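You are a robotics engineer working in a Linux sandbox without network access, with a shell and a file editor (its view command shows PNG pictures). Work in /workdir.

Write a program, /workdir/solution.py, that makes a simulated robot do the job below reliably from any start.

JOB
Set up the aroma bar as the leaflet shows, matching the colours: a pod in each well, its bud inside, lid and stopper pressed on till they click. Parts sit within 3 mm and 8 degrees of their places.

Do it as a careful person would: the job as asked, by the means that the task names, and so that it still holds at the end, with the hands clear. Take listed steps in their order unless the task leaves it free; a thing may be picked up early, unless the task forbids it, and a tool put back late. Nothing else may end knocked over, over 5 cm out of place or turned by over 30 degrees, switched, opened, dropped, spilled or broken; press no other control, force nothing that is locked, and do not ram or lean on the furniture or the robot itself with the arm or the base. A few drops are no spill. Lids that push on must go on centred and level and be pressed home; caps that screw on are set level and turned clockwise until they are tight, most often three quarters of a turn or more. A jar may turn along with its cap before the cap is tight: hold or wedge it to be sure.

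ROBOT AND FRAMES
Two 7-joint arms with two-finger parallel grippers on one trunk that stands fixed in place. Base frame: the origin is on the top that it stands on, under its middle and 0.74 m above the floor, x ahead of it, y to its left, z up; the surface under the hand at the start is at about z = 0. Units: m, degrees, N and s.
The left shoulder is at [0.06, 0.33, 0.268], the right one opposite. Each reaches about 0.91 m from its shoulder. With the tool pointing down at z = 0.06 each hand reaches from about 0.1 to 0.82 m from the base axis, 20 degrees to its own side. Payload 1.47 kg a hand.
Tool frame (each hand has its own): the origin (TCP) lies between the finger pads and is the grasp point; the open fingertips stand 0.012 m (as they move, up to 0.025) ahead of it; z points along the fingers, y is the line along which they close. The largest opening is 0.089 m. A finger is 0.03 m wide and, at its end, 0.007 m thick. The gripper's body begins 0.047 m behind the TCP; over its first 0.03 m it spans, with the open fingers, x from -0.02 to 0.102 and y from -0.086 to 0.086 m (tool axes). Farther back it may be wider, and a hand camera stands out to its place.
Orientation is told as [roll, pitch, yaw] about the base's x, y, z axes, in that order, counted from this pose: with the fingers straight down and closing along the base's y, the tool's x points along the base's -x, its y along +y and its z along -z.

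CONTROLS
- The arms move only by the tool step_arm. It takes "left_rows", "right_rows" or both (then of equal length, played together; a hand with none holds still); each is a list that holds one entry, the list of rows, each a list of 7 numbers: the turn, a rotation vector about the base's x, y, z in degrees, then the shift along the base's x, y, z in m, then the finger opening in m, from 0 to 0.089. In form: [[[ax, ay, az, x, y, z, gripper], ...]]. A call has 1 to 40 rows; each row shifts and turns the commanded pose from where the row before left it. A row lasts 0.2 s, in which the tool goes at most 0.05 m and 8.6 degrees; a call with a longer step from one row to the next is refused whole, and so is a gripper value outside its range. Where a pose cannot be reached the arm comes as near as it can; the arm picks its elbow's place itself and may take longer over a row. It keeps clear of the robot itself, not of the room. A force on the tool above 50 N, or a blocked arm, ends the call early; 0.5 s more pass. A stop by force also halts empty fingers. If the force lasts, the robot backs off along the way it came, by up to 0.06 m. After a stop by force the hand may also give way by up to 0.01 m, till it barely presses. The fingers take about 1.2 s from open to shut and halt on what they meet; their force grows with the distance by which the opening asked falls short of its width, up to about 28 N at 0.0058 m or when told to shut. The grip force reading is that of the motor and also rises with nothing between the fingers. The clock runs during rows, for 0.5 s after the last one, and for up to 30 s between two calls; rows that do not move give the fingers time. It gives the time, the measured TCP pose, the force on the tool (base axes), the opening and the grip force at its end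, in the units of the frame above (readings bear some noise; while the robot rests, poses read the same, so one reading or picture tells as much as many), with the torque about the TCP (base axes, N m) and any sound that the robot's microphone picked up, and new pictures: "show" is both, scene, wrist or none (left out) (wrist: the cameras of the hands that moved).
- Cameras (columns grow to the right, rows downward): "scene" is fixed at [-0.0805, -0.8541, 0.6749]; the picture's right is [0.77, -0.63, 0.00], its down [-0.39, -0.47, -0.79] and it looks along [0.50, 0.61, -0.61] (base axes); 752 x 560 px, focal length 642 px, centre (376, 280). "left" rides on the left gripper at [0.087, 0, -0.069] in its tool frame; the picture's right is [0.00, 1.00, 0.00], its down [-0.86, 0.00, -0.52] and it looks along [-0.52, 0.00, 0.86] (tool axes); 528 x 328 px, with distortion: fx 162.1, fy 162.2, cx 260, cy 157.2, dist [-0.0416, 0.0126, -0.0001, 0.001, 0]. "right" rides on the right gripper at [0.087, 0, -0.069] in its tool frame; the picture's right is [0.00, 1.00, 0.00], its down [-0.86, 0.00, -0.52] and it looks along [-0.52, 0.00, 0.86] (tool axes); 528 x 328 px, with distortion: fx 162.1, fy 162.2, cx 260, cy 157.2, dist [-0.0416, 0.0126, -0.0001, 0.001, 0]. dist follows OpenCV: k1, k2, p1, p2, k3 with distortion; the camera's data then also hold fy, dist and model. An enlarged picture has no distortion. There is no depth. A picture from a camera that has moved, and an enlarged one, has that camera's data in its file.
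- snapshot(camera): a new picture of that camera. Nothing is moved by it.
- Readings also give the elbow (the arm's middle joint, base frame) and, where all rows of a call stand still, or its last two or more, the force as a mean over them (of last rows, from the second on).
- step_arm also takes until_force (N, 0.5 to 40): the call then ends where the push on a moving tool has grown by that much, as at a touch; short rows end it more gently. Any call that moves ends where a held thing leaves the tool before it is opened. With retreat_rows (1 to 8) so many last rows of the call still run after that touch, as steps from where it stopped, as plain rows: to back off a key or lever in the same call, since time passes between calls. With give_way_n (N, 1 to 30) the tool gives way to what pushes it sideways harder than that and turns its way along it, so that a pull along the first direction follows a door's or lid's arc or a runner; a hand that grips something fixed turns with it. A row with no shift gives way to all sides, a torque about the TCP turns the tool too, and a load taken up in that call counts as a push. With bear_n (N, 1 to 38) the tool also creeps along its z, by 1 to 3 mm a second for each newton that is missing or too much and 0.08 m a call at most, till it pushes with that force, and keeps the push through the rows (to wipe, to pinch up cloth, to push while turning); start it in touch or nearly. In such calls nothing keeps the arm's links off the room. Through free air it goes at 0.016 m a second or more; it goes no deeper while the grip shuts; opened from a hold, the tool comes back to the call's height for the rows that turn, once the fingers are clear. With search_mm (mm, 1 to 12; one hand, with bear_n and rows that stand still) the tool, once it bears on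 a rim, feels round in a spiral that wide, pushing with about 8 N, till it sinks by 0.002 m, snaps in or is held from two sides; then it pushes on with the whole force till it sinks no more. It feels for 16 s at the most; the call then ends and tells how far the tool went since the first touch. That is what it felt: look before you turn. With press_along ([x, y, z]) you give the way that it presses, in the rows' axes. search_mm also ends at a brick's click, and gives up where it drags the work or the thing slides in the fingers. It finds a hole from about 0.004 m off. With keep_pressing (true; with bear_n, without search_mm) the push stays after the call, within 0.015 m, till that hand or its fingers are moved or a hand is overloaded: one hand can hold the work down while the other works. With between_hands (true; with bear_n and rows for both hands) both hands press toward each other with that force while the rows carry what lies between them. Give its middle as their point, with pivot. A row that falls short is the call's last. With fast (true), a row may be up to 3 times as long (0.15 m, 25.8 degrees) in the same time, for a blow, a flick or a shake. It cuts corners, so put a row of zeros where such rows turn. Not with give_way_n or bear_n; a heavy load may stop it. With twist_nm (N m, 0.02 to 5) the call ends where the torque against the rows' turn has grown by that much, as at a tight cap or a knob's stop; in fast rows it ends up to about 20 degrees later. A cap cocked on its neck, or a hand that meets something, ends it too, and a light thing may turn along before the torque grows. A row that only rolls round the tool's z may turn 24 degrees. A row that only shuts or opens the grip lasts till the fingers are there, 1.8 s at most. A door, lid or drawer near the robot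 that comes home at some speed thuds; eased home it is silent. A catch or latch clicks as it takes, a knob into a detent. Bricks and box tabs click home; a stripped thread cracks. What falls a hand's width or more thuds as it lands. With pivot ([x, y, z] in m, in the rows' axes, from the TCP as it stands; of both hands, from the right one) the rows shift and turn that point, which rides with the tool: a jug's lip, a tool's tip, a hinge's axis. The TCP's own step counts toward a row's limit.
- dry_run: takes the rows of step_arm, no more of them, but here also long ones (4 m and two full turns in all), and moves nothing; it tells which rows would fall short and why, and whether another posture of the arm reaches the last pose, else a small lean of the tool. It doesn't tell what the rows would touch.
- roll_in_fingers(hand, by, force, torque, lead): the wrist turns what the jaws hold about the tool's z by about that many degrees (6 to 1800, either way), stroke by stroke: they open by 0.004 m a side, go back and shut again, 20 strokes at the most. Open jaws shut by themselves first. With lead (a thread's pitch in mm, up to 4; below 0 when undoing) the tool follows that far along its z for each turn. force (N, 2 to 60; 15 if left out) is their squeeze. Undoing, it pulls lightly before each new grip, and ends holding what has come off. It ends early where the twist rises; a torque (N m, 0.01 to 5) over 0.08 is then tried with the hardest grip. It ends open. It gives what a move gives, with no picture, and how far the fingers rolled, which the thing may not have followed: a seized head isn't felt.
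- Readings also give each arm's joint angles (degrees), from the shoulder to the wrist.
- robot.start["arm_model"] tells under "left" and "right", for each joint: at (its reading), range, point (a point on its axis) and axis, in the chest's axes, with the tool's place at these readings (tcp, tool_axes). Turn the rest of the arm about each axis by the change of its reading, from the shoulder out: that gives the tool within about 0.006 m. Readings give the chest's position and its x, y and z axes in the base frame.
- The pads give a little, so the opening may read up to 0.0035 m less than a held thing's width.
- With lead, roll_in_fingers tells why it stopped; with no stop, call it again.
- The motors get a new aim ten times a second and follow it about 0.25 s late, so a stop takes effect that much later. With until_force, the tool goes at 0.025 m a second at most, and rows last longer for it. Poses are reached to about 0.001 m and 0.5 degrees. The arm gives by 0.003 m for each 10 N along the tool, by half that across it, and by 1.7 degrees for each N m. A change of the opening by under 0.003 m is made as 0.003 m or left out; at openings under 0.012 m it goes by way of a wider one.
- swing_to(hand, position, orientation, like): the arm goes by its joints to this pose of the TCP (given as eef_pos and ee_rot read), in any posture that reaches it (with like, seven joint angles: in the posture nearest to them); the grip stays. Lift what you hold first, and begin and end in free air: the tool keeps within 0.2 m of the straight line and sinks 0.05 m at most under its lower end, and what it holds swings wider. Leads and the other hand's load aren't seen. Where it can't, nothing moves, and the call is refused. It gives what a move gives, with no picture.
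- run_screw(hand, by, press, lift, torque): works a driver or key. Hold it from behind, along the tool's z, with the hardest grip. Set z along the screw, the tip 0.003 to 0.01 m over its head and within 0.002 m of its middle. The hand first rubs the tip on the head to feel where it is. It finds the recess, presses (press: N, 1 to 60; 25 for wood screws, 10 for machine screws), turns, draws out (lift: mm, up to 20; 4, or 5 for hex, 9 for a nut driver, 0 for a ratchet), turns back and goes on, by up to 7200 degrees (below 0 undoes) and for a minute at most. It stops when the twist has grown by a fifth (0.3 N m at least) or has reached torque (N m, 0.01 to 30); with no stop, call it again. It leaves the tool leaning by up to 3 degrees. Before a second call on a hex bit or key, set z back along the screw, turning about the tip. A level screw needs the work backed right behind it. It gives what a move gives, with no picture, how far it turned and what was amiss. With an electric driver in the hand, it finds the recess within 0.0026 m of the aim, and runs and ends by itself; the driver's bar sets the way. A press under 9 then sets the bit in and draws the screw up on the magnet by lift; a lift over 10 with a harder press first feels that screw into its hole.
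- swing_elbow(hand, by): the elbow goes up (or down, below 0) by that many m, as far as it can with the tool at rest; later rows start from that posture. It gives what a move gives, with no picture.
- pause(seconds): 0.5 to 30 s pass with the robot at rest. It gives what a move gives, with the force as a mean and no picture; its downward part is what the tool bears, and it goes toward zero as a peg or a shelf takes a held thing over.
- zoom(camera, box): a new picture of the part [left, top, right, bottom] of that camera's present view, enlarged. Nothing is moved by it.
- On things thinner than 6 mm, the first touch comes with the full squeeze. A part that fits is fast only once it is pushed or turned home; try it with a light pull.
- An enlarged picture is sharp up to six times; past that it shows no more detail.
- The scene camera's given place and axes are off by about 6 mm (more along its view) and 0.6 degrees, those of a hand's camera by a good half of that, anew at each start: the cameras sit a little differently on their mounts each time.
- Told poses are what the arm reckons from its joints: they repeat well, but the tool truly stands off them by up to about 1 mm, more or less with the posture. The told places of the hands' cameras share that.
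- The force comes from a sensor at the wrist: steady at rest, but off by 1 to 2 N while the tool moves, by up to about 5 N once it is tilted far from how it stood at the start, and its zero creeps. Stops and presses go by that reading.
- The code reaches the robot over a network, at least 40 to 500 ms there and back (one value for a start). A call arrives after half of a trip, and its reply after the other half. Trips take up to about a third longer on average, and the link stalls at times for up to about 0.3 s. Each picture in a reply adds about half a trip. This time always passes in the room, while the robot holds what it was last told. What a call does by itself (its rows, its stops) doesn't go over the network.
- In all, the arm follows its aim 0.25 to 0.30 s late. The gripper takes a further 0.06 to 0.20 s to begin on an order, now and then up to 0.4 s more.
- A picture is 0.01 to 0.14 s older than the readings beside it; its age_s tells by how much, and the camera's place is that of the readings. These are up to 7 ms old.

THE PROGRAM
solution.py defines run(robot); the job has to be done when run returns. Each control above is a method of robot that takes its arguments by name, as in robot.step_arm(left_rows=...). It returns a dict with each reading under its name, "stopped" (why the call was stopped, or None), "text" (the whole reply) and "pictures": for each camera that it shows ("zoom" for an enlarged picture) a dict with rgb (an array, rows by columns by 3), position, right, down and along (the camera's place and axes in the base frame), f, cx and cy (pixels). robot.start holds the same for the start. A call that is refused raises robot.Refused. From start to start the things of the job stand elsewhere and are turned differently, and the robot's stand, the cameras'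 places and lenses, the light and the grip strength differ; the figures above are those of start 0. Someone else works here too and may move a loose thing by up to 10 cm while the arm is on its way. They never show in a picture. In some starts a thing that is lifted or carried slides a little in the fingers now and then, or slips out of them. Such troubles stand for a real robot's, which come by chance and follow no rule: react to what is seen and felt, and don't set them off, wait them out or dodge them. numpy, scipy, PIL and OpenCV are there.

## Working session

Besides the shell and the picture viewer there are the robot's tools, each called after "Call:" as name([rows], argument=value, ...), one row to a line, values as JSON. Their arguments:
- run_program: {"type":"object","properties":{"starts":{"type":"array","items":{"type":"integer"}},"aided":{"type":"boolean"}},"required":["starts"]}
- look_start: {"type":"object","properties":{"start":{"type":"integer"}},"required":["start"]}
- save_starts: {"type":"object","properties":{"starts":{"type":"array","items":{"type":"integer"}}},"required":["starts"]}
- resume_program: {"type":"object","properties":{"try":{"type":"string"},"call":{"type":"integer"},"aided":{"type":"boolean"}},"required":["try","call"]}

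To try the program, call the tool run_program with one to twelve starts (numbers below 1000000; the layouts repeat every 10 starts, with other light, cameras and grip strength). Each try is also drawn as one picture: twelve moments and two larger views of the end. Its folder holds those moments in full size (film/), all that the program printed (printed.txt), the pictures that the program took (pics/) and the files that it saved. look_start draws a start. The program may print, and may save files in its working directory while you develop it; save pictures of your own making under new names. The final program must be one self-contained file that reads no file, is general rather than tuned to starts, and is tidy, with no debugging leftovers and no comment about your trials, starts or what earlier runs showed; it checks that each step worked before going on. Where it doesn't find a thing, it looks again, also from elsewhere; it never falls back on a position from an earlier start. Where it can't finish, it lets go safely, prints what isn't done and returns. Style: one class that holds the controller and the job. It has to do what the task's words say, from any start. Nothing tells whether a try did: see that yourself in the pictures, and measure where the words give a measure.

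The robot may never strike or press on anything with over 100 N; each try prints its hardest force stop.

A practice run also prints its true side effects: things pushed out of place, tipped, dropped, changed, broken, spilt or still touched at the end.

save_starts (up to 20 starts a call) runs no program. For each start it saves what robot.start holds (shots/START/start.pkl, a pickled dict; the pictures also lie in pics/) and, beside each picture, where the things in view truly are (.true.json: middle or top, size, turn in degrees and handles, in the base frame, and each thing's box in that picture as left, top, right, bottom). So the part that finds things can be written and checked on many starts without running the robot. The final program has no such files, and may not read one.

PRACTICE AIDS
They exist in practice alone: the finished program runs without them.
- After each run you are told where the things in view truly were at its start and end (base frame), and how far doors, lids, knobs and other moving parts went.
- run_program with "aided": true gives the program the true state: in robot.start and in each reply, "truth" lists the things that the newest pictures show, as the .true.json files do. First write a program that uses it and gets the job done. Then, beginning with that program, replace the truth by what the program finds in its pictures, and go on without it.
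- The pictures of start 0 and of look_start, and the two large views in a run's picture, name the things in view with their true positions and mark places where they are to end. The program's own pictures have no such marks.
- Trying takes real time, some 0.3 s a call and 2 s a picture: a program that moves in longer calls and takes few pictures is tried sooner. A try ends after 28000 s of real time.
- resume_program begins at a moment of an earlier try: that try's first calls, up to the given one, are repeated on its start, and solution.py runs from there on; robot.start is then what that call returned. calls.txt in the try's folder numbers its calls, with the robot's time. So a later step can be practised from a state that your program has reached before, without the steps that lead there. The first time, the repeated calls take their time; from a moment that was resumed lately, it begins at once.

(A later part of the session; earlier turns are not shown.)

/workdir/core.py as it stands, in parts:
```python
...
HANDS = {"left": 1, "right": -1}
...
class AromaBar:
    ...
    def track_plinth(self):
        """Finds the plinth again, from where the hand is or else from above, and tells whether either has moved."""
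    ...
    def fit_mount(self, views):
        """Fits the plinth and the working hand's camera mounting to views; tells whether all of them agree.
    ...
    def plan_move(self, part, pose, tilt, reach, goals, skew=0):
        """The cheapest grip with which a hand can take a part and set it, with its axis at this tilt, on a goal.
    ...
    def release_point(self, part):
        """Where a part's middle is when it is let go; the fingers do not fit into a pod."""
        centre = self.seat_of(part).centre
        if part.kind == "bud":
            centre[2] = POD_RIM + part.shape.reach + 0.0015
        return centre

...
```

```bash
cd /workdir && sed -n 1290,1640p core.py
```

```text
            if best and cost + 1.0 > best.cost:
                continue
            axis = frames[0].T @ pose.axis
            limits = [(frame[2], self.rest_height(part, pose.axis) - 0.0025) for frame in frames]
            spot = self.grip_spot(part, axis, limits + [(set_down[0][2], reach)], bias)
            if spot is None:
                continue
            opening = 2 * shape.radius + wider + play + 0.003 * (part.kind == "bud")
            tcps = pose.centre - frames @ spot
            balls = np.vstack([self.hand_balls(opening), self.part_balls(part, Record(centre=spot, axis=axis))])
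            lifts = self.lifted(tcps, frames, balls, 0.04) - tcps
            lifts -= 0.06 * self.unit(frames[:, :, 2] * [1, 1, 0]) * self.meets_robot(part, pose, lifts)[:, None]
            stages = [(tcps + share * lifts, frames, opening, part) for share in (1, 0.4, 0)]
            for hand in goals:
                take = self.best_choice(hand, stages, extra=np.where(self.meets_robot(part, pose, lifts), np.inf, cost))
                if not take:
                    continue
                take.opening, take.wider = opening, wider
                take.grip = Record(part=part, centre=spot, axis=axis, frame=set_down[take.index])
                for goal in goals[hand]:
                    put = self.put_choice(hand, take.grip, goal, take.joints)
                    if put:
                        take.goal, take.cost = goal, take.cost + put.cost
                        best = self.cheapest([best, take])
                        break
        return best

    def meets_robot(self, part, pose, lifts):
        """For each of these shifts of a part, whether it would bring the part against the robot's trunk."""
        path = pose.centre + np.multiply.outer(np.linspace(0.2, 1, 5), lifts)
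        return self.distance(path, self.robot_solids()[:3]).min(0) < np.hypot(part.shape.radius, part.shape.half) + 0.003

    def righting_grip(self, part, axis):
        """The grip (in a list) that will stand a part up from its side; none if it is not to lie so."""
        if part.shape.tilt or abs(axis[2]) > 0.7:
            return []
        frame = self.tool_frame(self.heading_of(axis), 55)
        centre = self.tip_length(2 * part.shape.radius) * UP - 0.006 * frame[2]
        return [Record(part=part, centre=centre, axis=frame.T @ axis, frame=frame)]

    def release_point(self, part):
        """Where a part's middle is when it is let go; the fingers do not fit into a pod."""
        centre = self.seat_of(part).centre
        if part.kind == "bud":
            centre[2] = POD_RIM + part.shape.reach + 0.0015
        return centre

    def plan_to_seat(self, part, pose):
        """A move that takes a part from this pose straight to its place, or None."""
        if abs(self.tilt_of(pose.axis) - part.shape.tilt) >= 20:
            return None
        return self.plan_move(part, pose, part.shape.tilt, part.shape.reach, dict.fromkeys(HANDS, [self.release_point(part)]))

    def free_spots(self, part, hands):
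        """A few roomy places on the table, near the part, that these hands reach with ease."""
        spots = self.grid(*TABLE, 0.02)
        spots = spots[[cv2.pointPolygonTest(self.table, spot, False) > 0 for spot in spots.tolist()]]
        spots = np.c_[spots, np.zeros(len(spots))]
        room = self.distance(spots + 0.005 * UP, self.solids(part) + self.robot_solids())
        cost = np.linalg.norm(spots - part.pose.centre, axis=1) - 6 * np.minimum(room, 0.11)
        for hand in hands:
            reach = np.linalg.norm((spots - self.arms[hand].point[0])[:, :2], axis=1)
            cost += 8 * np.maximum(np.abs(reach - 0.46) - 0.16, 0)
        chosen = []
        for index in np.argsort(cost):
            if room[index] > part.shape.radius + 0.02 and all(self.apart(spots[index], s) > 0.07 for s in chosen):
                chosen.append(spots[index])
        return chosen[:8]

    def plan_to_table(self, part):
        """A move to a free place: one that turns the part toward its right way up, or else one for a better hold."""
        now, wanted = self.tilt_of(part.pose.axis), part.shape.tilt
        if abs(now - wanted) > 115:
            wanted = 105 if part.kind == "stopper" else 90
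        for tilt in dict.fromkeys((wanted, 90 * round(now / 90))):
            axis = self.turn([0, 1, 0], tilt) @ UP
            height = self.rest_height(part, axis)
            if abs(now - tilt) >= 20:
                goals = {hand: [spot + height * UP for spot in self.free_spots(part, [hand])] for hand in HANDS}
            else:
                spots = [spot + height * UP for spot in self.free_spots(part, HANDS)]
                spots = [spot for spot in spots if self.apart(spot, part.pose.centre) > 0.03]
                spots.sort(key=lambda spot: not self.plan_to_seat(part, Record(centre=spot, axis=axis)))
                goals = dict.fromkeys(HANDS, spots)
            is_small_and_lying = part.shape.radius < 0.02 and abs(now - 90) + abs(tilt - 90) < 20
            for skew in (0, 20, -20, 90, 45, -45, 70, -70) if is_small_and_lying else (0,):
                if move := self.plan_move(part, part.pose, tilt, height - 0.002, goals, skew):
                    return move
        raise RuntimeError("no hand can get hold of it")

    def plan_touch(self, part, opening):
        """The cheapest way to bring the fingertips' lowest edge over a part in its place, and then just short of it."""
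        top, choices = self.seat_of(part).centre + part.shape.half * UP, []
        for hand, pitch in product(HANDS, (0, 10, -10, 20, -20, 30, -30)):
            frames = self.tool_frame(YAWS, pitch)
            tcps = top - frames @ [-np.sign(pitch) * FINGER_HALF_WIDTH, 0, self.tip_length(opening)]
            stages = [(self.lifted(tcps, frames, self.hand_balls(opening), 0.02), frames, opening, part),
                      (tcps + 0.004 * UP, frames, opening, part)]
            choices.append(self.best_choice(hand, stages, extra=abs(pitch) / 8))
        if not any(choices):
            raise RuntimeError("the fingertips cannot reach it")
        return self.cheapest(choices)

    # ---------------------------------------------------------------- handling parts

    def hover(self, choice, opening):
        """Takes the chosen hand, with this opening, to the first of its poses."""
        self.use(choice.hand)
        self.calibrate()
        self.rise()
        if self.opening[self.hand] != opening:
            self.set_opening(opening)
        self.travel(*choice.poses[0])

    def last_look(self, part, pose):
        """Makes sure, just before touching a part, that nobody has moved it."""
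        views = [self.look(pose.centre, part.shape.radius + 0.025)]
        seen = self.match(part, views, pose.centre, pose.axis, (0.003, 0.003, 0, 0, 0, 0))
        if seen.score < 0.4 or np.linalg.norm(seen.centre - pose.centre) > 0.005:
            raise RuntimeError("it is no longer where it was seen")

    def take(self, part, move):
        """Picks a part up as planned."""
        (hover, _), (above, _), (target, _) = move.poses
        loose = not self.is_near_seat(part)
        self.hover(move, move.opening)
        if loose:
            self.last_look(part, part.pose)
        try:
            if not self.shift(above, until_force=6):
                self.shift(target, 0.002 if part.kind == "bud" else 0.004, until_force=4)
            if np.linalg.norm(self.reading("eef_pos") - target) > 0.003:
                raise RuntimeError("the fingers met something")
            if loose:
                self.last_look(part, part.pose)
            if not (self.close_gently(BUD_GRIP + move.wider) if part.kind == "bud" else self.close_firmly(part)):
                raise RuntimeError("the fingers did not close on it properly")
        except RuntimeError:
            self.shunned[self.hand].append(move.joints)
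            self.set_opening(move.opening)
            self.shift(hover, 0.015)
            raise
        tcp, frame = self.tool_pose(self.hand)
        self.held, self.clicked, part.missed_at, part.handled = move.grip, False, [], True
        self.held.centre = frame.T @ (part.pose.centre - tcp) * [1, 0, 1]
        self.shift(hover, 0.015)

    def close_firmly(self, part):
        self.set_opening(2 * part.shape.radius - 0.012)
        return self.holds(part) and self.reading("width") < 2 * part.shape.radius + 0.005

    def close_gently(self, first):
        """Closes on a bud until it is just held, since a firm grip would crush it.

        The gripper makes no change under 3 mm, so each small step starts from a wider opening.
        """
        for opening in np.arange(first, 0.007, -0.001):
            self.set_opening(opening)
            forces = []
            for seconds in (1.5, 0.5, 0.5, 0.5):
                self.state.update(self.robot.pause(seconds=seconds))
                forces.append(self.reading("grip_force"))
            if np.mean(forces) > BUD_FORCE:
                return True
            self.set_opening(opening + 0.005)
        return False

    def lower(self, target):
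        """Lowers the held part to a target or a little beyond, until it meets what is under it."""
        above = target + 0.013 * UP
        if not self.shift(above, until_force=5):
            self.shift(above + (above - self.reading("eef_pos")) * [1, 1, 0])
            stride = 0.001 if self.held.part.kind == "bud" else 0.002
            self.shift(self.aim[self.hand] - 0.02 * UP, stride, until_force=3.5)

    def push(self, force, rest):
        """Pushes down in small steps, giving way sideways, until a click or until the force is reached."""
        start = self.reading("eef_pos")
        for _ in range(16):
            load = self.reading("wrist_force") - rest
            if self.clicked or load[2] > force - 1 or self.reading("eef_pos")[2] < start[2] - 0.014:
                break
            step = np.append(np.clip(load[:2] * 0.00012, -0.001, 0.001), -min(0.003, (force - load[2]) * 0.0004))
            if self.shift(self.aim[self.hand] + step):
                break
        self.shift(self.reading("eef_pos"))

    def let_go(self):
        """Opens the fingers a little and lifts them clear."""
        part, (tcp, frame) = self.held.part, self.tool_pose(self.hand)
        part.pose = Record(centre=tcp + frame @ self.held.centre, axis=frame @ self.held.axis)
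        self.held = None
        self.set_opening(max(2 * part.shape.radius, self.reading("width")) + 0.012)
        self.rise(0.04)

    def set_on_table(self, spots):
        """Sets the held part down on the first of these spots that the hand can reach."""
        height = self.rest_height(self.held.part, self.held.frame @ self.held.axis)
        puts = (self.put_choice(self.hand, self.held, np.append(spot[:2], height)) for spot in spots)
        put = next(filter(None, puts), None)
        if not put:
            raise RuntimeError("no free place can be reached")
        self.travel(*put.poses[0])
        self.lower(put.poses[1][0] - 0.004 * UP)
        self.let_go()

    def carry_to_seat(self, part):
        """Carries the held part over its place, aiming by a fresh look at the plinth; gives the TCP's target."""
        for _ in range(4):
            put = self.put_choice(self.hand, self.held, self.release_point(part))
            if not put:
                raise RuntimeError("its place cannot be reached with this grip")
            hover, frame = put.poses[0]
            self.travel(hover, frame)
            if not self.track_plinth():
                target = self.release_point(part) - self.tool_pose(self.hand)[1] @ self.held.centre
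                self.shift(np.append(target[:2], hover[2]))
                return target
        raise RuntimeError("the plinth cannot be made out from over its place")

    def set_in_place(self, part):
        """Sets the held part into its place, feeling round for that if it does not go in."""
        for offset in np.vstack([np.zeros((2, 3)), self.rings([(0.0015, 0), (0.003, 0)], 4)]):
            target = self.carry_to_seat(part)
            rest = self.reading("wrist_force")
            if part.kind == "bud":
                self.shift(target, 0.002, until_force=3.5)
                if self.track_plinth():
                    continue
            else:
                self.lower(target + offset)
                self.push(7, rest)
            if self.clicked or -0.005 < self.reading("eef_pos")[2] - target[2] < part.shape.proud:
                return self.let_go()
        raise RuntimeError("it does not go in")

    def empty_hand(self):
        """After a mishap, sets down whatever is still held: on a free place, else where the hand is."""
        with suppress(*self.troubles):
            if self.held:
                self.set_on_table(self.free_spots(self.held.part, [self.hand]))
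        with suppress(*self.troubles):
            if self.held:
                self.shift(self.aim[self.hand] * [1, 1, 0], until_force=4)
                self.let_go()

    def press_home(self, part):
        """Presses on a lid or stopper with the fingertips until it clicks."""
        opening = 0.02 if part.kind == "lid" else 0.0
        touch = self.plan_touch(part, opening)
        self.hover(touch, opening)
        self.last_look(part, self.seat_of(part))
        rest = self.reading("wrist_force")
        self.shift(touch.poses[1][0] - 0.008 * UP, 0.003, until_force=4)
        self.push(42, rest)
        self.rise(0.02)

    def lay_flat(self, bud):
        """Makes a bud that stands on end lie down: its pod is lifted, tipped to both sides and set back."""
        pod = self.sibling(bud, "pod")
        pod.pose = self.seat_of(pod)
        lean = self.axis_of(self.heading_of(bud.pose.centre - pod.pose.centre), 90)
        bud.pose = self.seat_of(bud)
        move = self.plan_to_seat(pod, pod.pose)
        if not move:
            raise RuntimeError("it stands on end, and no hand can get hold of its pod")
        pod.placed = False
        self.take(pod, move)
        spots = self.free_spots(pod, [self.hand])
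        turns, spots = self.turn(UP, np.tile(YAWS, len(spots))), np.repeat(spots, len(YAWS), 0)
        frames = [turns @ self.turn(lean, tilt) @ self.tool_pose(self.hand)[1] for tilt in (0, 45, 0, -45, 0)]
        rocking = self.best_choice(self.hand, [(spots + 0.15 * UP, frame, move.opening, pod) for frame in frames])
        for pose in rocking.poses if rocking else []:
            self.travel(*pose)
        self.set_in_place(pod)

    def bring(self, part):
        """Takes a part to its place, or first to a free spot to turn it or to get a better hold."""
        if part.kind == "bud" and self.is_near_seat(part):
            self.lay_flat(part)
        elif move := self.plan_to_seat(part, part.pose):
            self.take(part, move)
            self.set_in_place(part)
        else:
            move = self.plan_to_table(part)
            self.take(part, move)
            self.set_on_table([move.goal])

    # ---------------------------------------------------------------- the job

    def install(self, part):
        """Looks at a part and does what it needs, until it is seen in its place and has clicked if it should."""
        self.clicked, presses, mishaps = False, 0, 0
        pod = self.sibling(part, "pod")
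        for _ in range(12):
            try:
                if not (self.clicked and part.kind in CLICKING or self.locate(part)):
                    self.bring(part)
                elif self.clicked or part.kind not in CLICKING:
                    part.placed = True
                elif presses < 3:
                    self.press_home(part)
                    presses += 1
                else:
                    print(f"The {part.name} does not click.")
                    return
            except self.troubles as trouble:
                print(f"The {part.name}: {trouble}.")
                self.empty_hand()
                mishaps += 1
                if mishaps == 3 and part.pose:
                    self.survey(part)
            if part is not pod and not pod.placed:
                self.install(pod)
            if part.placed or mishaps == 5 or part is not pod and not pod.placed:
                return

    def prepare(self):
        """Lifts both hands above everything and moves the right one out of the way."""
        for self.hand in HANDS:
            self.shift(np.append(self.aim[self.hand][:2], HIGH), 0.04)
        tcp, frame = self.outward_pose(self.hand, *PARKED)
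        self.swing(tcp, frame, self.postures(self.hand, tcp[None], frame[None])[0][0])
        self.hand = "left"

    def is_due(self, part):
        """Whether a part is the first of its colour that is not in place."""
        return part is next((other for other in self.parts if other.colour == part.colour and not other.placed), None)

    def run(self):
        try:
            self.prepare()
            self.survey()
            for kind, _, part in product(KINDS, range(2), self.parts):
                if part.kind == kind and self.is_due(part):
                    self.install(part)
        except self.troubles as trouble:
            print(f"Giving up: {trouble}.")
        with suppress(*self.troubles):
            self.park()
        missing = [part.name for part in self.parts if not part.placed]
        print(f"Not done: {', '.join(missing)}." if missing else "The aroma bar is set up.")


def run(robot):
    AromaBar(robot).run()
```

```bash
cd /workdir && cat mock.py && cat dbg.py && cat T5.py
```

```text
import sys, re, ast, copy, traceback
from off import *
def layout(n):
    L=open(f'runs/027_start{50+n}/log.txt').read().split('survey cpu')[1].split('\n')
    m=re.search(r'(\{.*\}) (\[.*\])',L[0]);flats={k:np.array(v) for k,v in ast.literal_eval(m[1]).items()};cl=[np.array(c) for c in ast.literal_eval(m[2])]
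    parts={}
    for l in L[1:13]:
        m=re.search(r'sv (\w+ \w+) (\[.*?\]).*err (\[.*?\]) true tilt (\d+) yaw (\S+)',l)
        c=(np.array(eval(m[2]))-eval(m[3]))/1000;y=np.radians(float(m[5]))
        ax=np.array([np.cos(y),np.sin(y),0]) if 'bud' in m[1] or 45<int(m[4])<135 else UP*(1 if int(m[4])<45 else -1)
        parts[m[1]]=Record(centre=c,axis=ax,score=0.8)
    return flats,cl,parts
class MR:
    class Refused(Exception): pass
    def __init__(s,n): s.start=R(n).start;s.n=0;s.ev=[]
    def reply(s,h,tcp,fr,q,w=None,text=''):
        s.n+=1
        r={f'{h}_eef_pos':tcp,f'{h}_ee_rot':Rotation.from_matrix(fr@TOOL_DOWN).as_euler('xyz',degrees=True),f'{h}_joint angles':q,'stopped':None,'text':text}
        if w is not None: r[f'{h}_width']=w
        return r
    def step_arm(s,**k):
        h='left' if 'left_rows' in k else 'right';rows=np.array(k[h+'_rows'][0]);j=s.job
        tcp,fr=j.tool_pose(h);new=tcp+rows[:,3:6].sum(0);q,st=j.postures(h,new[None],fr[None])
        _,_,t,_=j.chain(h,q);text=''
        if np.linalg.norm(t[0]-new)>0.002 or ((q[0]<j.arms[h].range[:,0])|(q[0]>j.arms[h].range[:,1]))[:6].any(): text='out of reach';s.ev.append(f'SHORT {h} {mm(new)}');new=tcp;q=j.joints(h)[None]
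        w=rows[-1,6]
        if j.gripping: w=max(w,2*j.gripping.shape.radius)
        return s.reply(h,new,fr,q[0],w,text)
    def swing_to(s,hand,position,orientation,like):
        return s.reply(hand,np.array(position),Rotation.from_euler('xyz',orientation,degrees=True).as_matrix()@TOOL_DOWN,np.array(like))
    def pause(s,**k): return {}
class Mock(AromaBar):
    gripping=None;verbose=False
    def note(s,*a):
        s.robot.ev.append(' '.join(map(str,a)))
    def look(s,point=None,radius=None): return Record(hand=s.hand,point=point,radius=radius)
    def balance_colours(s,v): pass
    def map_flats(s,v): s.flats.update({k:s.W[0][k] for k in('plinth','leaflet')})
    def find_flat(s,name,*a): return s.W[0][name],1
    def blobs(s,views,layer,*a): return [Record(centre=np.append(c,0.03),votes=3) for c in s.W[1]] if layer=='green' else []
    def fit_plinth(s,views,pose,**k): return s.W[0]['plinth'],np.full(len(views),0.8)
    def sightings(s,p,views):
        t=s.W[2][p.name]
        return [Record(centre=t.centre.copy(),axis=UP if p.kind in CLICKING else t.axis,score=0.7)] if any(v.point is None or s.apart(v.point,t.centre)<v.radius for v in views) else []
    def find_part(s,p,views):
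        t=s.W[2][p.name];return Record(centre=t.centre.copy(),axis=t.axis,seated=False) if s.apart(views[0].point,t.centre)<0.03 else None
    def pod_in_well(s,p,v): return s.cap_on_seat(p,v)
    def cap_on_seat(s,p,v):
        t=s.W[2][p.name]
        if np.linalg.norm(t.centre-s.seat_of(p).centre)<0.004: return Record(centre=t.centre.copy(),axis=t.axis,seated=True)
    def bud_in_pod(s,p,v):
        t=s.W[2][p.name]
        if s.apart(t.centre,s.seat_of(p).centre)<0.02: return Record(centre=t.centre.copy(),axis=UP,seated=t.axis[2]<0.7)
    def track_plinth(s): return False
    def last_look(s,p,pose):
        if np.linalg.norm(s.W[2][p.name].centre-pose.centre)>0.005: raise RuntimeError('moved')
    def holds(s,p): return True
    def take(s,p,m):
        s.cur=p;t=s.tilt_of(-m.poses[0][1][:,2])
        if t>5 or m.cost>8: s.note(f'take {p.name} {m.hand} tilt {t:.0f} cost {m.cost:.1f}')
        super().take(p,m)
    def close_firmly(s,p): s.gripping=p;s.set_opening(2*p.shape.radius-0.012);return True
    def close_gently(s,f): s.gripping=s.cur;s.set_opening(BUD_GRIP);return True
    def lower(s,t): s.shift(t)
    def push(s,f,r):
        if f>20: s.clicked=True
    def let_go(s):
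        p=s.held.part;s.gripping=None;super().let_go();t=Record(centre=p.pose.centre.copy(),axis=p.pose.axis.copy(),score=0.8)
        if p.kind=='bud':
            if s.apart(t.centre,s.seat_of(p).centre)<0.02:
                t.centre=s.seat_of(p).centre
                if s.rng.random()<s.pstand: t.axis=UP;t.centre=t.centre+[*s.rng.uniform(-0.009,0.009,2),0.009];s.note('stands',p.name)
            else: t.axis=s.unit(t.axis*[1,1,0]+[1e-3,0,0]);t.centre[2]=0.01
        s.W[2][p.name]=t
    def lay_flat(s,p):
        super().lay_flat(p);t=s.W[2][p.name];t.centre=s.seat_of(p).centre;t.axis=np.array([1.,0,0]);s.note('take lay_flat',s.hand,round(s.tilt_of(-s.tool_pose(s.hand)[1][:,2])))
    def set_on_table(s,sp): s.note('table',s.held.part.name,mm(sp[0][:2]) if sp else None);super().set_on_table(sp)
    def survey(s,sought=None):
        if sought: s.note('survey')
        super().survey(sought)
    def travel(s,tcp,fr):
        try: super().travel(tcp,fr)
        except RuntimeError as x:
            s.note('noway',s.hand,mm(s.tool_pose(s.hand)[0]),'->',mm(tcp));s.lastfail=(s.hand,dict(s.state),tcp,fr,copy.deepcopy((s.held,s.opening)))
            if s.stop: raise SystemError('noway')
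            raise
    def inspect(s,p,*a,**k):
        v=super().inspect(p,*a,**k)
        if not v: s.note('noview',p.name,mm(p.pose.centre),a[:2])
        return v
    def empty_hand(s):
        s.nbad=getattr(s,'nbad',0)+1
        if s.nbad>3: raise SystemError('too many')
        super().empty_hand()
    stop=False;pstand=0
def make(seed):
    n=seed%10;rng=np.random.default_rng(seed);flats,cl,parts=layout(n)
    r=MR(n);j=r.job=Mock(r);j.rng=rng
    if seed//10%2:
        for k,f in flats.items(): f[1]*=-1;f[2]=180-f[2]
        for c in cl: c[1]*=-1
        for p in parts.values(): p.centre[1]*=-1;p.axis=p.axis*[1,-1,1]
    if seed>=20:
        j.flats=dict(flats);j.clutter=cl
        for p in j.parts: p.pose=parts[p.name]
        for p in j.parts:
            if p.kind=='bud': continue
            for _ in range(30):
                a=rng.uniform(0,7);c=p.pose.centre+rng.uniform(0.02,0.1)*np.array([np.cos(a),np.sin(a),0])
                if j.distance(np.append(c[:2],0.008),j.solids(p)+j.robot_solids())>p.shape.radius+0.025 and 0.12<np.hypot(*c[:2])<0.82 and c[0]>-0.02 and min(j.apart(c,a.point[0]) for a in j.arms.values())>0.13:
                    p.pose.centre=c;break
            if seed>=100 and rng.random()<0.2:
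                a=rng.uniform(0,7)
                p.pose.axis=np.array([np.cos(a),np.sin(a),0]) if p.kind=='pod' and rng.random()<0.5 else -UP
                p.pose.centre[2]=j.rest_height(p,p.pose.axis)
        for p in j.parts: p.pose=None
        j.flats={};j.clutter=[]
    if seed>=100: j.pstand=0.25
    j.W=(flats,cl,parts);return j
def one(seed):
    j=make(seed);t=time.process_time()
    core.print=lambda *a:j.note('PRINT',*a)
    try: j.run()
    except SystemError as x: j.note('ABORT')
    except Exception: j.note(traceback.format_exc()[-600:])
    ev=[e for e in j.robot.ev if 'is set up' not in e and (V or not e.startswith(('take','table','stands')))]
    return f"{seed}: {'ok' if all(p.placed for p in j.parts) else 'FAIL'} n={j.robot.n} cpu={time.process_time()-t:.0f} "+' | '.join(ev[:40 if V else 6])
V='-v' in sys.argv
if __name__=='__main__':
    from multiprocessing import Pool
    seeds=eval(sys.argv[1])
    with Pool(2) as P:
        for o in P.imap(one,seeds): print(o,flush=True)


import time, pickle
TRUE={'pod':'aroma pod','bud':'sample bud','lid':'pod lid','stopper':'pod stopper','plinth':'aroma plinth','dish':'sample dish','block':'stopper block','leaflet':'leaflet'}
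LOG=open('log.txt','w')
def log(*a): print_(*a,file=LOG,flush=True)
print_=print
def print(*a,**k):
    print_('PRINT',*a,file=LOG,flush=True)
    if str(a[0]).startswith(('Not done','The aroma')): print_(*a)
def mm(v): return np.round(np.asarray(v)*1000,1).tolist()
class Spy:
    def __init__(s,r): s._r=r;s.start=r.start;s.Refused=r.Refused;s.truth=r.start.get('truth') or [];s.n=0;s.t=0;s.pics=[]
    def __getattr__(s,name):
        def f(**k):
            try: r=getattr(s._r,name)(**k)
            except s._r.Refused as x:
                log('REFUSED',name,k,x);raise
            s.n+=1;s.t=r.get('clock',s.t)
            if r.get('truth'): s.truth=r['truth']
            if r.get('heard'): log(f'  [{s.n}] heard',r['heard'],[r[h+'_wrist_force'] for h in HANDS])
            if r['stopped'] and 'as was asked' not in r['stopped']: log(f'  [{s.n}] STOP',r['stopped'][:100],[(r[h+'_eef_pos'],r[h+'_width'],r[h+'_grip_force']) for h in HANDS])
            if 'out of reach' in r['text']: log(f'  [{s.n}] SHORT',[l for l in r['text'].split('\n') if 'out of reach' in l])
            if name=='zoom':
                p=dict(r['pictures']['zoom']);p['rgb']=cv2.imencode('.png',p['rgb'])[1]
                s.pics.append(dict(n=s.n,hand=k['camera'],pic=p,truth=r.get('truth'),tag=list(s.tags),mount=s.job.mount_error[k['camera']].copy(),flats=dict(s.job.flats),tool=s.job.tool_pose(k['camera']),held=s.job.held and (s.job.held.centre,s.job.held.axis)))
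            return r
        return f
def tag(fn):
    def g(s,*a,**k):
        s.robot.tags.append(fn.__name__+(':'+a[0].name if a and hasattr(a[0],'name') else ''))
        try: return fn(s,*a,**k)
        finally: s.robot.tags.pop()
    return g
class Dbg(AromaBar):
    def tr(s,kind,c):
        t=[x for x in s.robot.truth if x['name']==TRUE[kind]]
        return min(t,key=lambda x:np.linalg.norm(np.array(x['centre'])[:2]-c[:2])) if t else None
    def cmp(s,part,p):
        if not p: return 'None'
        t=s.tr(part.kind,p.centre)
        return f"{mm(p.centre)} tilt {s.tilt_of(p.axis):.0f} hd {s.heading_of(p.axis):.0f} sc {getattr(p,'score',0):.2f}"+(f" | err {mm(p.centre-t['centre'])} true tilt {t['tilt']} yaw {t['yaw']}" if t else '')
    def L(s,*a): log(f'[{s.robot.n} {s.robot.t:.0f}s]',*a)
    @tag
    def survey(s,*a,**k):
        t=time.process_time();super().survey(*a,**k);s.L('survey cpu %.1f'%(time.process_time()-t),{k:np.round(v,3).tolist() for k,v in s.flats.items()},np.round(s.clutter,2).tolist())
        for p in s.parts:
            if not p.placed: log('    sv',p.name,s.cmp(p,p.pose))
    @tag
    def calibrate(s):
        if s.hand in s.calibrated: return
        super().calibrate();m=s.mount_error[s.hand];s.L('calib',s.hand,mm(m[:3]),np.degrees(m[3:]).round(2))
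    def fit_plinth(s,*a,**k):
        p,sh=super().fit_plinth(*a,**k);t=s.tr('plinth',p);s.L('  plinth',mm(p[:2]),round(p[2],2),sh.round(2),t and (t['centre'],t['yaw']));return p,sh
    @tag
    def track_plinth(s,*a,**k): return super().track_plinth(*a,**k)
    @tag
    def locate(s,p,*a,**k):
        r=super().locate(p,*a,**k);s.L('locate',p.name,s.cmp(p,p.pose));return r
    def find_part(s,p,v,*a,**k):
        r=super().find_part(p,v,*a,**k)
        if len(v)<5 and (not r or r.score<0.6 or len(v)<2): s.L('  find',p.name,len(v),s.cmp(p,r))
        return r
    @tag
    def take(s,p,m):
        s.L('  take',m.hand,'cost %.1f'%m.cost,'tilt %.0f -> %.0f'%(s.tilt_of(-m.poses[0][1][:,2]),s.tilt_of(-m.grip.frame[:,2])),'wider',mm(m.wider),'spot',mm(m.grip.centre),'goal',mm(getattr(m,'goal',0)),m.joints.round().tolist())
        super().take(p,m);s.L('  held',mm(s.held.centre),s.inhand(),'cmd',s.opening[s.hand],s.reading('width'),s.reading('grip_force'))
    def inhand(s):
        tcp,fr=s.tool_pose(s.hand);t=s.tr(s.held.part.kind,tcp)
        return t and ('true',mm(fr.T@(t['centre']-tcp)),t['tilt'])
    @tag
    def last_look(s,p,pose):
        try: return super().last_look(p,pose)
        finally: q=s.lastmatch;s.L('  lastlook',p.kind,'%.2f'%q.score,mm(q.centre-pose.centre))
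    def match(s,*a,**k):
        s.lastmatch=super().match(*a,**k);return s.lastmatch
    def lower(s,t,*a,**k):
        super().lower(t,*a,**k);s.L('  lower',mm(s.reading('eef_pos')-t))
    def push(s,*a,**k):
        z=s.reading('eef_pos');r=super().push(*a,**k);s.L('  push',a[0],mm(s.reading('eef_pos')-z),'z',s.reading('eef_pos')[2],s.clicked);return r
    def cap_on_seat(s,p,*a,**k):
        q=super().cap_on_seat(p,*a,**k);c=s.seat_of(p).centre
        s.L('  seated',p.name,bool(q and q.seated),q and mm(q.centre-c),s.cmp(p,q))
        return q
    def pod_in_well(s,p,*a,**k):
        q=super().pod_in_well(p,*a,**k);c=s.seat_of(p).centre
        s.L('  seated',p.name,bool(q and q.seated),q and mm(q.centre-c),s.cmp(p,q))
        return q
    def glide(s,t,q):
        r=super().glide(t,q);s.L('  GLIDE',mm(np.array(r[s.hand+'_eef_pos'])-t),np.round(np.array(r[s.hand+'_joint angles'])-q).tolist(),r['stopped']);return r
    @tag
    def lay_flat(s,p):
        s.L('  ROCK',p.name);super().lay_flat(p)
    def bud_in_pod(s,p,v):
        r=super().bud_in_pod(p,v);c=s.seat_of(p).centre;t=s.tr('bud',c)
        s.L('  budtop',p.name,r is not None and mm(r.centre+0.014*UP-c*[1,1,0]),t and (mm(t['centre']-c),t['tilt'],t['foot_top_z']));return r
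    def travel(s,tcp,fr):
        try: super().travel(tcp,fr)
        except s.troubles as x: s.L('  NOWAY',s.hand,mm(s.tool_pose(s.hand)[0]),mm(tcp),str(x)[:60]);raise
    def let_go(s):
        s.L('  letgo',s.inhand(),mm(s.held.centre));super().let_go()
    def empty_hand(s):
        s.nbad=getattr(s,'nbad',0)+1
        if s.nbad>s.maxbad or s.robot.n>1800: raise SystemError('too many troubles')
        super().empty_hand()
    maxbad=5
    @tag
    def install(s,p):
        t=time.process_time();r=super().install(p);s.L('INSTALLED' if p.placed else 'FAILED',p.name,'cpu %.1f'%(time.process_time()-t));return r
def run(robot):
    for h in HANDS:
        if h not in robot.start.setdefault('pictures',{}): robot.start['pictures'][h]=robot.snapshot(camera=h)['pictures'][h]
    spy=Spy(robot);spy.tags=[];job=spy.job=JOB(spy)
    try: job.run()
    except Exception as x:
        import traceback;log(traceback.format_exc());print_('ABORT',repr(x)[:100])
    finally:
        pickle.dump(spy.pics,open('pics.pkl','wb'))
JOB=Dbg
class T(Dbg):
    maxbad=16
    def __init__(s,r):
        super().__init__(r);s.rng=np.random.default_rng(int(r.start['pictures']['left']['rgb'].sum()))
        s.todrop={p.name for p in s.parts if s.rng.random()<0.4};s.tostand={p.name for p in s.parts if p.kind=='bud' and p.name not in s.todrop}
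    def plan_to_seat(s,p,pose):
        if p.name in s.tostand and not p.handled:
            m=s.plan_move(p,pose,30,p.shape.reach,dict.fromkeys(HANDS,[s.release_point(p)]))
            if m: return m
        return super().plan_to_seat(p,pose)
    def carry_to_seat(s,p):
        if p.name in s.todrop:
            s.todrop.remove(p.name);put=s.put_choice(s.hand,s.held,s.release_point(p));tcp,fr=put.poses[0]
            k=min(s.rng.uniform(0.1,1.3),1);q=s.joints(s.hand)*(1-k)+k*s.postures(s.hand,tcp[None],fr[None])[0][0]
            _,_,t,f=s.chain(s.hand,q[None]);t[0,2]=max(tcp[2],s.aim[s.hand][2])
            if s.clearance(s.hand,s.postures(s.hand,t,f)[0],t,f,s.load_balls(),p)[0]>0.005: s.travel(t[0],f[0])
            s.L('  INJECT drop',p.name,round(k,2),mm(s.tool_pose(s.hand)[0]));o=s.opening[s.hand]
            s.robot.step_arm(**{s.hand+'_rows':[[[0]*6+[2*p.shape.radius+0.008]]]});s.set_opening(o)
        return super().carry_to_seat(p)
    @tag
    def topple(s,p):
        super().topple(p);s.L('  topple',s.hand,round(s.tilt_of(-s.tool_pose(s.hand)[1][:,2])))
    def shift(s,t,*a,**k):
        e=super().shift(t,*a,**k)
        if s.robot.tags[-1:] and s.robot.tags[-1].startswith('topple') and e: s.L('    stop',mm(s.reading('eef_pos')-t),k)
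        return e
JOB=T
```

```bash
cd /workdir && export OMP_NUM_THREADS=1 OPENBLAS_NUM_THREADS=1 && python3 - <<'E'
s=open('mock.py').read()
s=s.replace("    def track_plinth(s): return False\n","    def track_plinth(s): return False\n    def fit_mount(s,v): return True\n")
open('mock.py','w').write(s)
s=open('T5.py').read()
i=s.index("    @tag\n    def topple");s=s[:i]+"JOB=T\n"
open('T5.py','w').write(s)
E
cp core.py core_v6.py; time timeout 560 python3 mock.py "list(range(10))+list(range(100,110))" 2>&1 | cut -c1-330
```

```text
0: ok n=341 cpu=19 
1: ok n=329 cpu=41 
2: ok n=278 cpu=24 
3: ok n=282 cpu=32 
4: ok n=271 cpu=29 
5: ok n=296 cpu=35 noway right [54.9, -109.4, 90.5] -> [-60.0, -122.8, 90.5]
6: ok n=278 cpu=19 
7: ok n=312 cpu=24 
8: ok n=294 cpu=23 
9: ok n=271 cpu=14 
100: ok n=427 cpu=29 
101: ok n=550 cpu=72 noway right [50.6, -120.0, 98.5] -> [-71.7, -120.0, 98.5]
102: ok n=347 cpu=27 
103: ok n=448 cpu=48 
104: ok n=275 cpu=27 
105: ok n=314 cpu=34 noway right [43.7, -131.6, 93.1] -> [-46.6, -142.1, 90.5]
106: ok n=431 cpu=40 
107: ok n=354 cpu=24 
108: ok n=464 cpu=41 
109: ok n=396 cpu=26 
real	5m23.287s
user	10m25.518s
sys	0m4.194s
```

```bash
cd /workdir && cat > T6.py <<'E'
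class T(Dbg):
    maxbad=8
    def plan_to_seat(s,p,pose):
        if p.kind=='bud' and not p.handled:
            m=s.plan_move(p,pose,30,p.shape.reach,dict.fromkeys(HANDS,[s.release_point(p)]))
            if m: return m
        return super().plan_to_seat(p,pose)
    def is_due(s,p): return p.kind in('pod','bud') and super().is_due(p)
JOB=T
E
cat core.py dbg.py T6.py > solution.py && python3 -c "import ast;ast.parse(open('solution.py').read())"
```

```text
(no output)
```

Call:
run_program(starts=[80,81,82,83,84,85], aided=true)

```text
start 80: the program ran to its end; ended at 531 s after 281 calls; force stops 0; side effects: none; picture: runs/041_start80/film.png
truly, at the start (base frame, m): aroma plinth middle [0.259, -0.128, 0.014], turned -50.0 degrees; sample bud middle [0.463, -0.155, 0.014], turned -7.0 degrees; aroma pod middle [0.579, 0.162, 0.024], turned 42.0 degrees; sample bud middle [0.457, -0.041, 0.014], turned 5.0 degrees; aroma pod middle [0.483, 0.161, 0.024], turned 82.0 degrees; sample bud middle [0.46, -0.097, 0.014], turned 17.0 degrees; pod lid middle [0.259, -0.542, 0.007], turned 14.0 degrees; pod stopper middle [0.28, -0.424, 0.011], turned 68.0 degrees; pod lid middle [0.322, -0.348, 0.007], turned 71.0 degrees; pod stopper middle [0.483, -0.553, 0.011], turned 145.0 degrees; pod lid middle [0.449, -0.453, 0.007], turned -104.0 degrees; pod stopper middle [0.446, -0.235, 0.011], turned 177.0 degrees; stopper block middle [0.455, -0.315, 0.008], turned -90.0 degrees; leaflet middle [0.641, -0.158, 0.133], turned -93.0 degrees; sample dish middle [0.459, -0.098, 0.006], turned -87.0 degrees; flower tin middle [0.68, -0.65, 0.023], turned -58.0 degrees
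truly, at the end (base frame, m): aroma plinth middle [0.259, -0.128, 0.014], turned -50.0 degrees; aroma pod middle [0.208, -0.046, 0.042], turned -90.0 degrees; sample bud middle [0.212, -0.046, 0.044], turned -56.0 degrees; aroma pod middle [0.268, -0.12, 0.042], turned -18.0 degrees; sample bud middle [0.262, -0.125, 0.044], turned -58.0 degrees; aroma pod middle [0.33, -0.193, 0.042], turned 67.0 degrees; sample bud middle [0.327, -0.193, 0.044], turned -34.0 degrees; pod lid middle [0.259, -0.542, 0.007], turned 14.0 degrees; pod stopper middle [0.28, -0.424, 0.011], turned 68.0 degrees; pod lid middle [0.322, -0.348, 0.007], turned 71.0 degrees; pod stopper middle [0.483, -0.553, 0.011], turned 145.0 degrees; pod lid middle [0.449, -0.453, 0.007], turned -104.0 degrees; pod stopper middle [0.446, -0.235, 0.011], turned 177.0 degrees
Not done: green lid, orange lid, violet lid, green stopper, orange stopper, violet stopper.

start 81: the program ran to its end; ended at 464 s after 300 calls; force stops 0; side effects: none; picture: runs/041_start81/film.png
truly, at the start (base frame, m): aroma plinth middle [0.269, 0.285, 0.014], turned 42.0 degrees; aroma pod middle [0.729, 0.257, 0.024], turned -127.0 degrees; sample bud middle [0.444, 0.147, 0.014], turned -55.0 degrees; aroma pod middle [0.665, 0.399, 0.024], turned -102.0 degrees; sample bud middle [0.525, 0.227, 0.014], turned -43.0 degrees; aroma pod middle [0.438, 0.281, 0.024], turned -45.0 degrees; sample bud middle [0.485, 0.187, 0.014], turned -31.0 degrees; pod lid middle [0.194, 0.043, 0.007], turned -59.0 degrees; pod stopper middle [0.328, 0.127, 0.011], turned 152.0 degrees; pod lid middle [0.069, -0.116, 0.007], turned 71.0 degrees; pod stopper middle [0.122, 0.141, 0.011], turned 10.0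 degrees; pod lid middle [0.193, -0.167, 0.007], turned 165.0 degrees; pod stopper middle [0.235, 0.107, 0.011], turned 66.0 degrees; leaflet middle [0.563, 0.004, 0.133], turned -136.0 degrees; stopper block middle [0.311, 0.021, 0.008], turned -135.0 degrees; sample dish middle [0.484, 0.187, 0.006], turned -135.0 degrees
truly, at the end (base frame, m): aroma plinth middle [0.269, 0.285, 0.014], turned 42.0 degrees; aroma pod middle [0.192, 0.229, 0.042], turned 128.0 degrees; sample bud middle [0.185, 0.225, 0.044], turned -63.0 degrees; aroma pod middle [0.262, 0.293, 0.042], turned -71.0 degrees; sample bud middle [0.265, 0.293, 0.044], turned -139.0 degrees; aroma pod middle [0.332, 0.357, 0.042], turned -45.0 degrees; sample bud middle [0.331, 0.357, 0.044], turned -34.0 degrees; pod lid middle [0.194, 0.043, 0.007], turned -59.0 degrees; pod stopper middle [0.328, 0.127, 0.011], turned 152.0 degrees; pod lid middle [0.069, -0.116, 0.007], turned 71.0 degrees; pod stopper middle [0.122, 0.141, 0.011], turned 10.0 degrees; pod lid middle [0.193, -0.167, 0.007], turned 165.0 degrees; pod stopper middle [0.235, 0.107, 0.011], turned 66.0 degrees
Not done: green lid, orange lid, violet lid, green stopper, orange stopper, violet stopper.

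start 82: the program ran to its end; ended at 645 s after 373 calls; force stops 0; side effects: none; picture: runs/041_start82/film.png
truly, at the start (base frame, m): aroma plinth middle [0.284, -0.254, 0.014], turned 102.0 degrees; aroma pod middle [0.092, -0.146, 0.024], turned -145.0 degrees; sample bud middle [0.421, -0.075, 0.014], turned 42.0 degrees; aroma pod middle [0.293, 0.17, 0.024], turned -67.0 degrees; sample bud middle [0.331, -0.004, 0.014], turned 54.0 degrees; aroma pod middle [0.179, 0.088, 0.024], turned 101.0 degrees; sample bud middle [0.376, -0.04, 0.014], turned 66.0 degrees; pod lid middle [0.666, -0.517, 0.007], turned 82.0 degrees; pod stopper middle [0.466, -0.382, 0.011], turned -137.0 degrees; pod lid middle [0.594, -0.357, 0.007], turned 140.0 degrees; pod stopper middle [0.551, -0.286, 0.011], turned 112.0 degrees; pod lid middle [0.779, -0.249, 0.007], turned 17.0 degrees; pod stopper middle [0.607, -0.165, 0.011], turned 2.0 degrees; leaflet middle [0.601, 0.033, 0.133], turned -45.0 degrees; sample dish middle [0.376, -0.04, 0.006], turned -38.0 degrees; stopper block middle [0.545, -0.184, 0.008], turned -45.0 degrees
truly, at the end (base frame, m): aroma plinth middle [0.284, -0.254, 0.014], turned 102.0 degrees; aroma pod middle [0.294, -0.349, 0.042], turned -145.0 degrees; sample bud middle [0.301, -0.352, 0.044], turned -110.0 degrees; aroma pod middle [0.274, -0.256, 0.042], turned -142.0 degrees; sample bud middle [0.266, -0.258, 0.044], turned 115.0 degrees; aroma pod middle [0.253, -0.163, 0.042], turned 117.0 degrees; sample bud middle [0.246, -0.16, 0.044], turned 66.0 degrees; pod lid middle [0.666, -0.517, 0.007], turned 82.0 degrees; pod stopper middle [0.466, -0.382, 0.011], turned -137.0 degrees; pod lid middle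 [0.594, -0.357, 0.007], turned 140.0 degrees; pod stopper middle [0.551, -0.286, 0.011], turned 112.0 degrees; pod lid middle [0.779, -0.249, 0.007], turned 17.0 degrees; pod stopper middle [0.607, -0.165, 0.011], turned 2.0 degrees; vape box middle [0.007, 0.658, 0.011], turned -11.0 degrees
Not done: green lid, orange lid, violet lid, green stopper, orange stopper, violet stopper.

start 83: the program ran to its end; ended at 464 s after 257 calls; force stops 0; side effects: none; picture: runs/041_start83/film.png
truly, at the start (base frame, m): aroma plinth middle [0.248, -0.205, 0.014], turned 75.0 degrees; aroma pod middle [0.189, -0.001, 0.024], turned 105.0 degrees; sample bud middle [0.378, -0.021, 0.014], turned 31.0 degrees; aroma pod middle [0.09, 0.105, 0.024], turned 149.0 degrees; sample bud middle [0.304, 0.065, 0.014], turned 43.0 degrees; aroma pod middle [0.336, 0.215, 0.024], turned -77.0 degrees; sample bud middle [0.341, 0.022, 0.014], turned 55.0 degrees; pod lid middle [0.566, -0.501, 0.007], turned -120.0 degrees; pod stopper middle [0.757, -0.366, 0.011], turned 103.0 degrees; pod lid middle [0.766, -0.186, 0.007], turned -140.0 degrees; pod stopper middle [0.431, -0.077, 0.011], turned 165.0 degrees; pod lid middle [0.416, -0.366, 0.007], turned -153.0 degrees; pod stopper middle [0.564, -0.401, 0.011], turned 29.0 degrees; leaflet middle [0.593, 0.042, 0.133], turned -45.0 degrees; sample dish middle [0.34, 0.021, 0.006], turned -49.0 degrees; stopper block middle [0.545, -0.184, 0.008], turned -45.0 degrees
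truly, at the end (base frame, m): aroma plinth middle [0.248, -0.205, 0.014], turned 75.0 degrees; aroma pod middle [0.212, -0.294, 0.042], turned 45.0 degrees; sample bud middle [0.209, -0.302, 0.045], turned -25.0 degrees; aroma pod middle [0.237, -0.202, 0.042], turned 119.0 degrees; sample bud middle [0.24, -0.2, 0.044], turned -12.0 degrees; aroma pod middle [0.261, -0.11, 0.042], turned -32.0 degrees; sample bud middle [0.257, -0.111, 0.044], turned 54.0 degrees; pod lid middle [0.566, -0.501, 0.007], turned -120.0 degrees; pod stopper middle [0.757, -0.366, 0.011], turned 103.0 degrees; pod lid middle [0.766, -0.186, 0.007], turned -140.0 degrees; pod stopper middle [0.431, -0.077, 0.011], turned 165.0 degrees; pod lid middle [0.416, -0.366, 0.007], turned -153.0 degrees; pod stopper middle [0.564, -0.401, 0.011], turned 29.0 degrees; vape box middle [0.007, 0.658, 0.011], turned -11.0 degrees
Not done: green lid, orange lid, violet lid, green stopper, orange stopper, violet stopper.

start 84: the program ran to its end; ended at 447 s after 293 calls; force stops 0; side effects: none; picture: runs/041_start84/film.png
truly, at the start (base frame, m): aroma plinth middle [0.307, -0.314, 0.014], turned 28.0 degrees; aroma pod middle [0.194, -0.02, 0.024], turned 56.0 degrees; sample bud middle [0.404, -0.075, 0.014], turned 28.0 degrees; aroma pod middle [0.188, -0.194, 0.024], turned 175.0 degrees; sample bud middle [0.333, 0.015, 0.014], turned 40.0 degrees; aroma pod middle [0.28, 0.126, 0.024], turned -60.0 degrees; sample bud middle [0.369, -0.03, 0.014], turned 52.0 degrees; pod lid middle [0.72, -0.304, 0.007], turned -152.0 degrees; pod stopper middle [0.461, -0.192, 0.011], turned -30.0 degrees; pod lid middle [0.492, -0.369, 0.007], turned -45.0 degrees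; pod stopper middle [0.522, -0.248, 0.011], turned -173.0 degrees; pod lid middle [0.627, -0.387, 0.007], turned -24.0 degrees; pod stopper middle [0.562, -0.358, 0.011], turned -73.0 degrees; leaflet middle [0.596, 0.024, 0.133], turned -49.0 degrees; sample dish middle [0.368, -0.03, 0.006], turned -52.0 degrees; stopper block middle [0.545, -0.184, 0.008], turned -45.0 degrees
truly, at the end (base frame, m): aroma plinth middle [0.307, -0.314, 0.014], turned 28.0 degrees; aroma pod middle [0.218, -0.348, 0.042], turned -61.0 degrees; sample bud middle [0.219, -0.35, 0.044], turned 55.0 degrees; aroma pod middle [0.302, -0.303, 0.042], turned 142.0 degrees; sample bud middle [0.299, -0.299, 0.045], turned -172.0 degrees; aroma pod middle [0.386, -0.26, 0.042], turned -68.0 degrees; sample bud middle [0.382, -0.262, 0.044], turned 41.0 degrees; pod lid middle [0.72, -0.304, 0.007], turned -152.0 degrees; pod stopper middle [0.461, -0.192, 0.011], turned -30.0 degrees; pod lid middle [0.492, -0.369, 0.007], turned -45.0 degrees; pod stopper middle [0.522, -0.248, 0.011], turned -173.0 degrees; pod lid middle [0.627, -0.387, 0.007], turned -24.0 degrees; pod stopper middle [0.562, -0.358, 0.011], turned -73.0 degrees
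Not done: green lid, orange lid, violet lid, green stopper, orange stopper, violet stopper.

start 85: the program ran to its end; ended at 361 s after 250 calls; force stops 0; side effects: none; picture: runs/041_start85/film.png
truly, at the start (base frame, m): aroma plinth middle [0.295, 0.126, 0.014], turned -139.0 degrees; aroma pod middle [0.482, 0.363, 0.024], turned -97.0 degrees; sample bud middle [0.426, 0.03, 0.014], turned -53.0 degrees; aroma pod middle [0.702, 0.239, 0.024], turned -129.0 degrees; sample bud middle [0.503, 0.114, 0.014], turned -41.0 degrees; aroma pod middle [0.593, 0.248, 0.024], turned -38.0 degrees; sample bud middle [0.465, 0.072, 0.014], turned -29.0 degrees; pod lid middle [-0.01, -0.111, 0.007], turned 158.0 degrees; pod stopper middle [0.166, 0.144, 0.011], turned -117.0 degrees; pod lid middle [0.151, -0.107, 0.007], turned 44.0 degrees; pod stopper middle [0.178, -0.022, 0.011], turned -157.0 degrees; pod lid middle [0.225, -0.214, 0.007], turned -40.0 degrees; pod stopper middle [0.168, -0.181, 0.011], turned 72.0 degrees; leaflet middle [0.575, -0.057, 0.133], turned -133.0 degrees; stopper block middle [0.311, -0.049, 0.008], turned -135.0 degrees; sample dish middle [0.464, 0.072, 0.006], turned -133.0 degrees
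truly, at the end (base frame, m): aroma plinth middle [0.295, 0.126, 0.014], turned -139.0 degrees; aroma pod middle [0.376, 0.178, 0.042], turned -96.0 degrees; sample bud middle [0.373, 0.18, 0.044], turned -46.0 degrees; aroma pod middle [0.303, 0.116, 0.042], turned -84.0 degrees; sample bud middle [0.306, 0.115, 0.044], turned -63.0 degrees; aroma pod middle [0.231, 0.054, 0.042], turned -69.0 degrees; sample bud middle [0.228, 0.055, 0.044], turned -11.0 degrees; pod lid middle [-0.01, -0.111, 0.007], turned 158.0 degrees; pod stopper middle [0.166, 0.144, 0.011], turned -117.0 degrees; pod lid middle [0.151, -0.107, 0.007], turned 44.0 degrees; pod stopper middle [0.178, -0.022, 0.011], turned -157.0 degrees; pod lid middle [0.225, -0.214, 0.007], turned -40.0 degrees; pod stopper middle [0.168, -0.181, 0.011], turned 72.0 degrees
Not done: green lid, orange lid, violet lid, green stopper, orange stopper, violet stopper.
```

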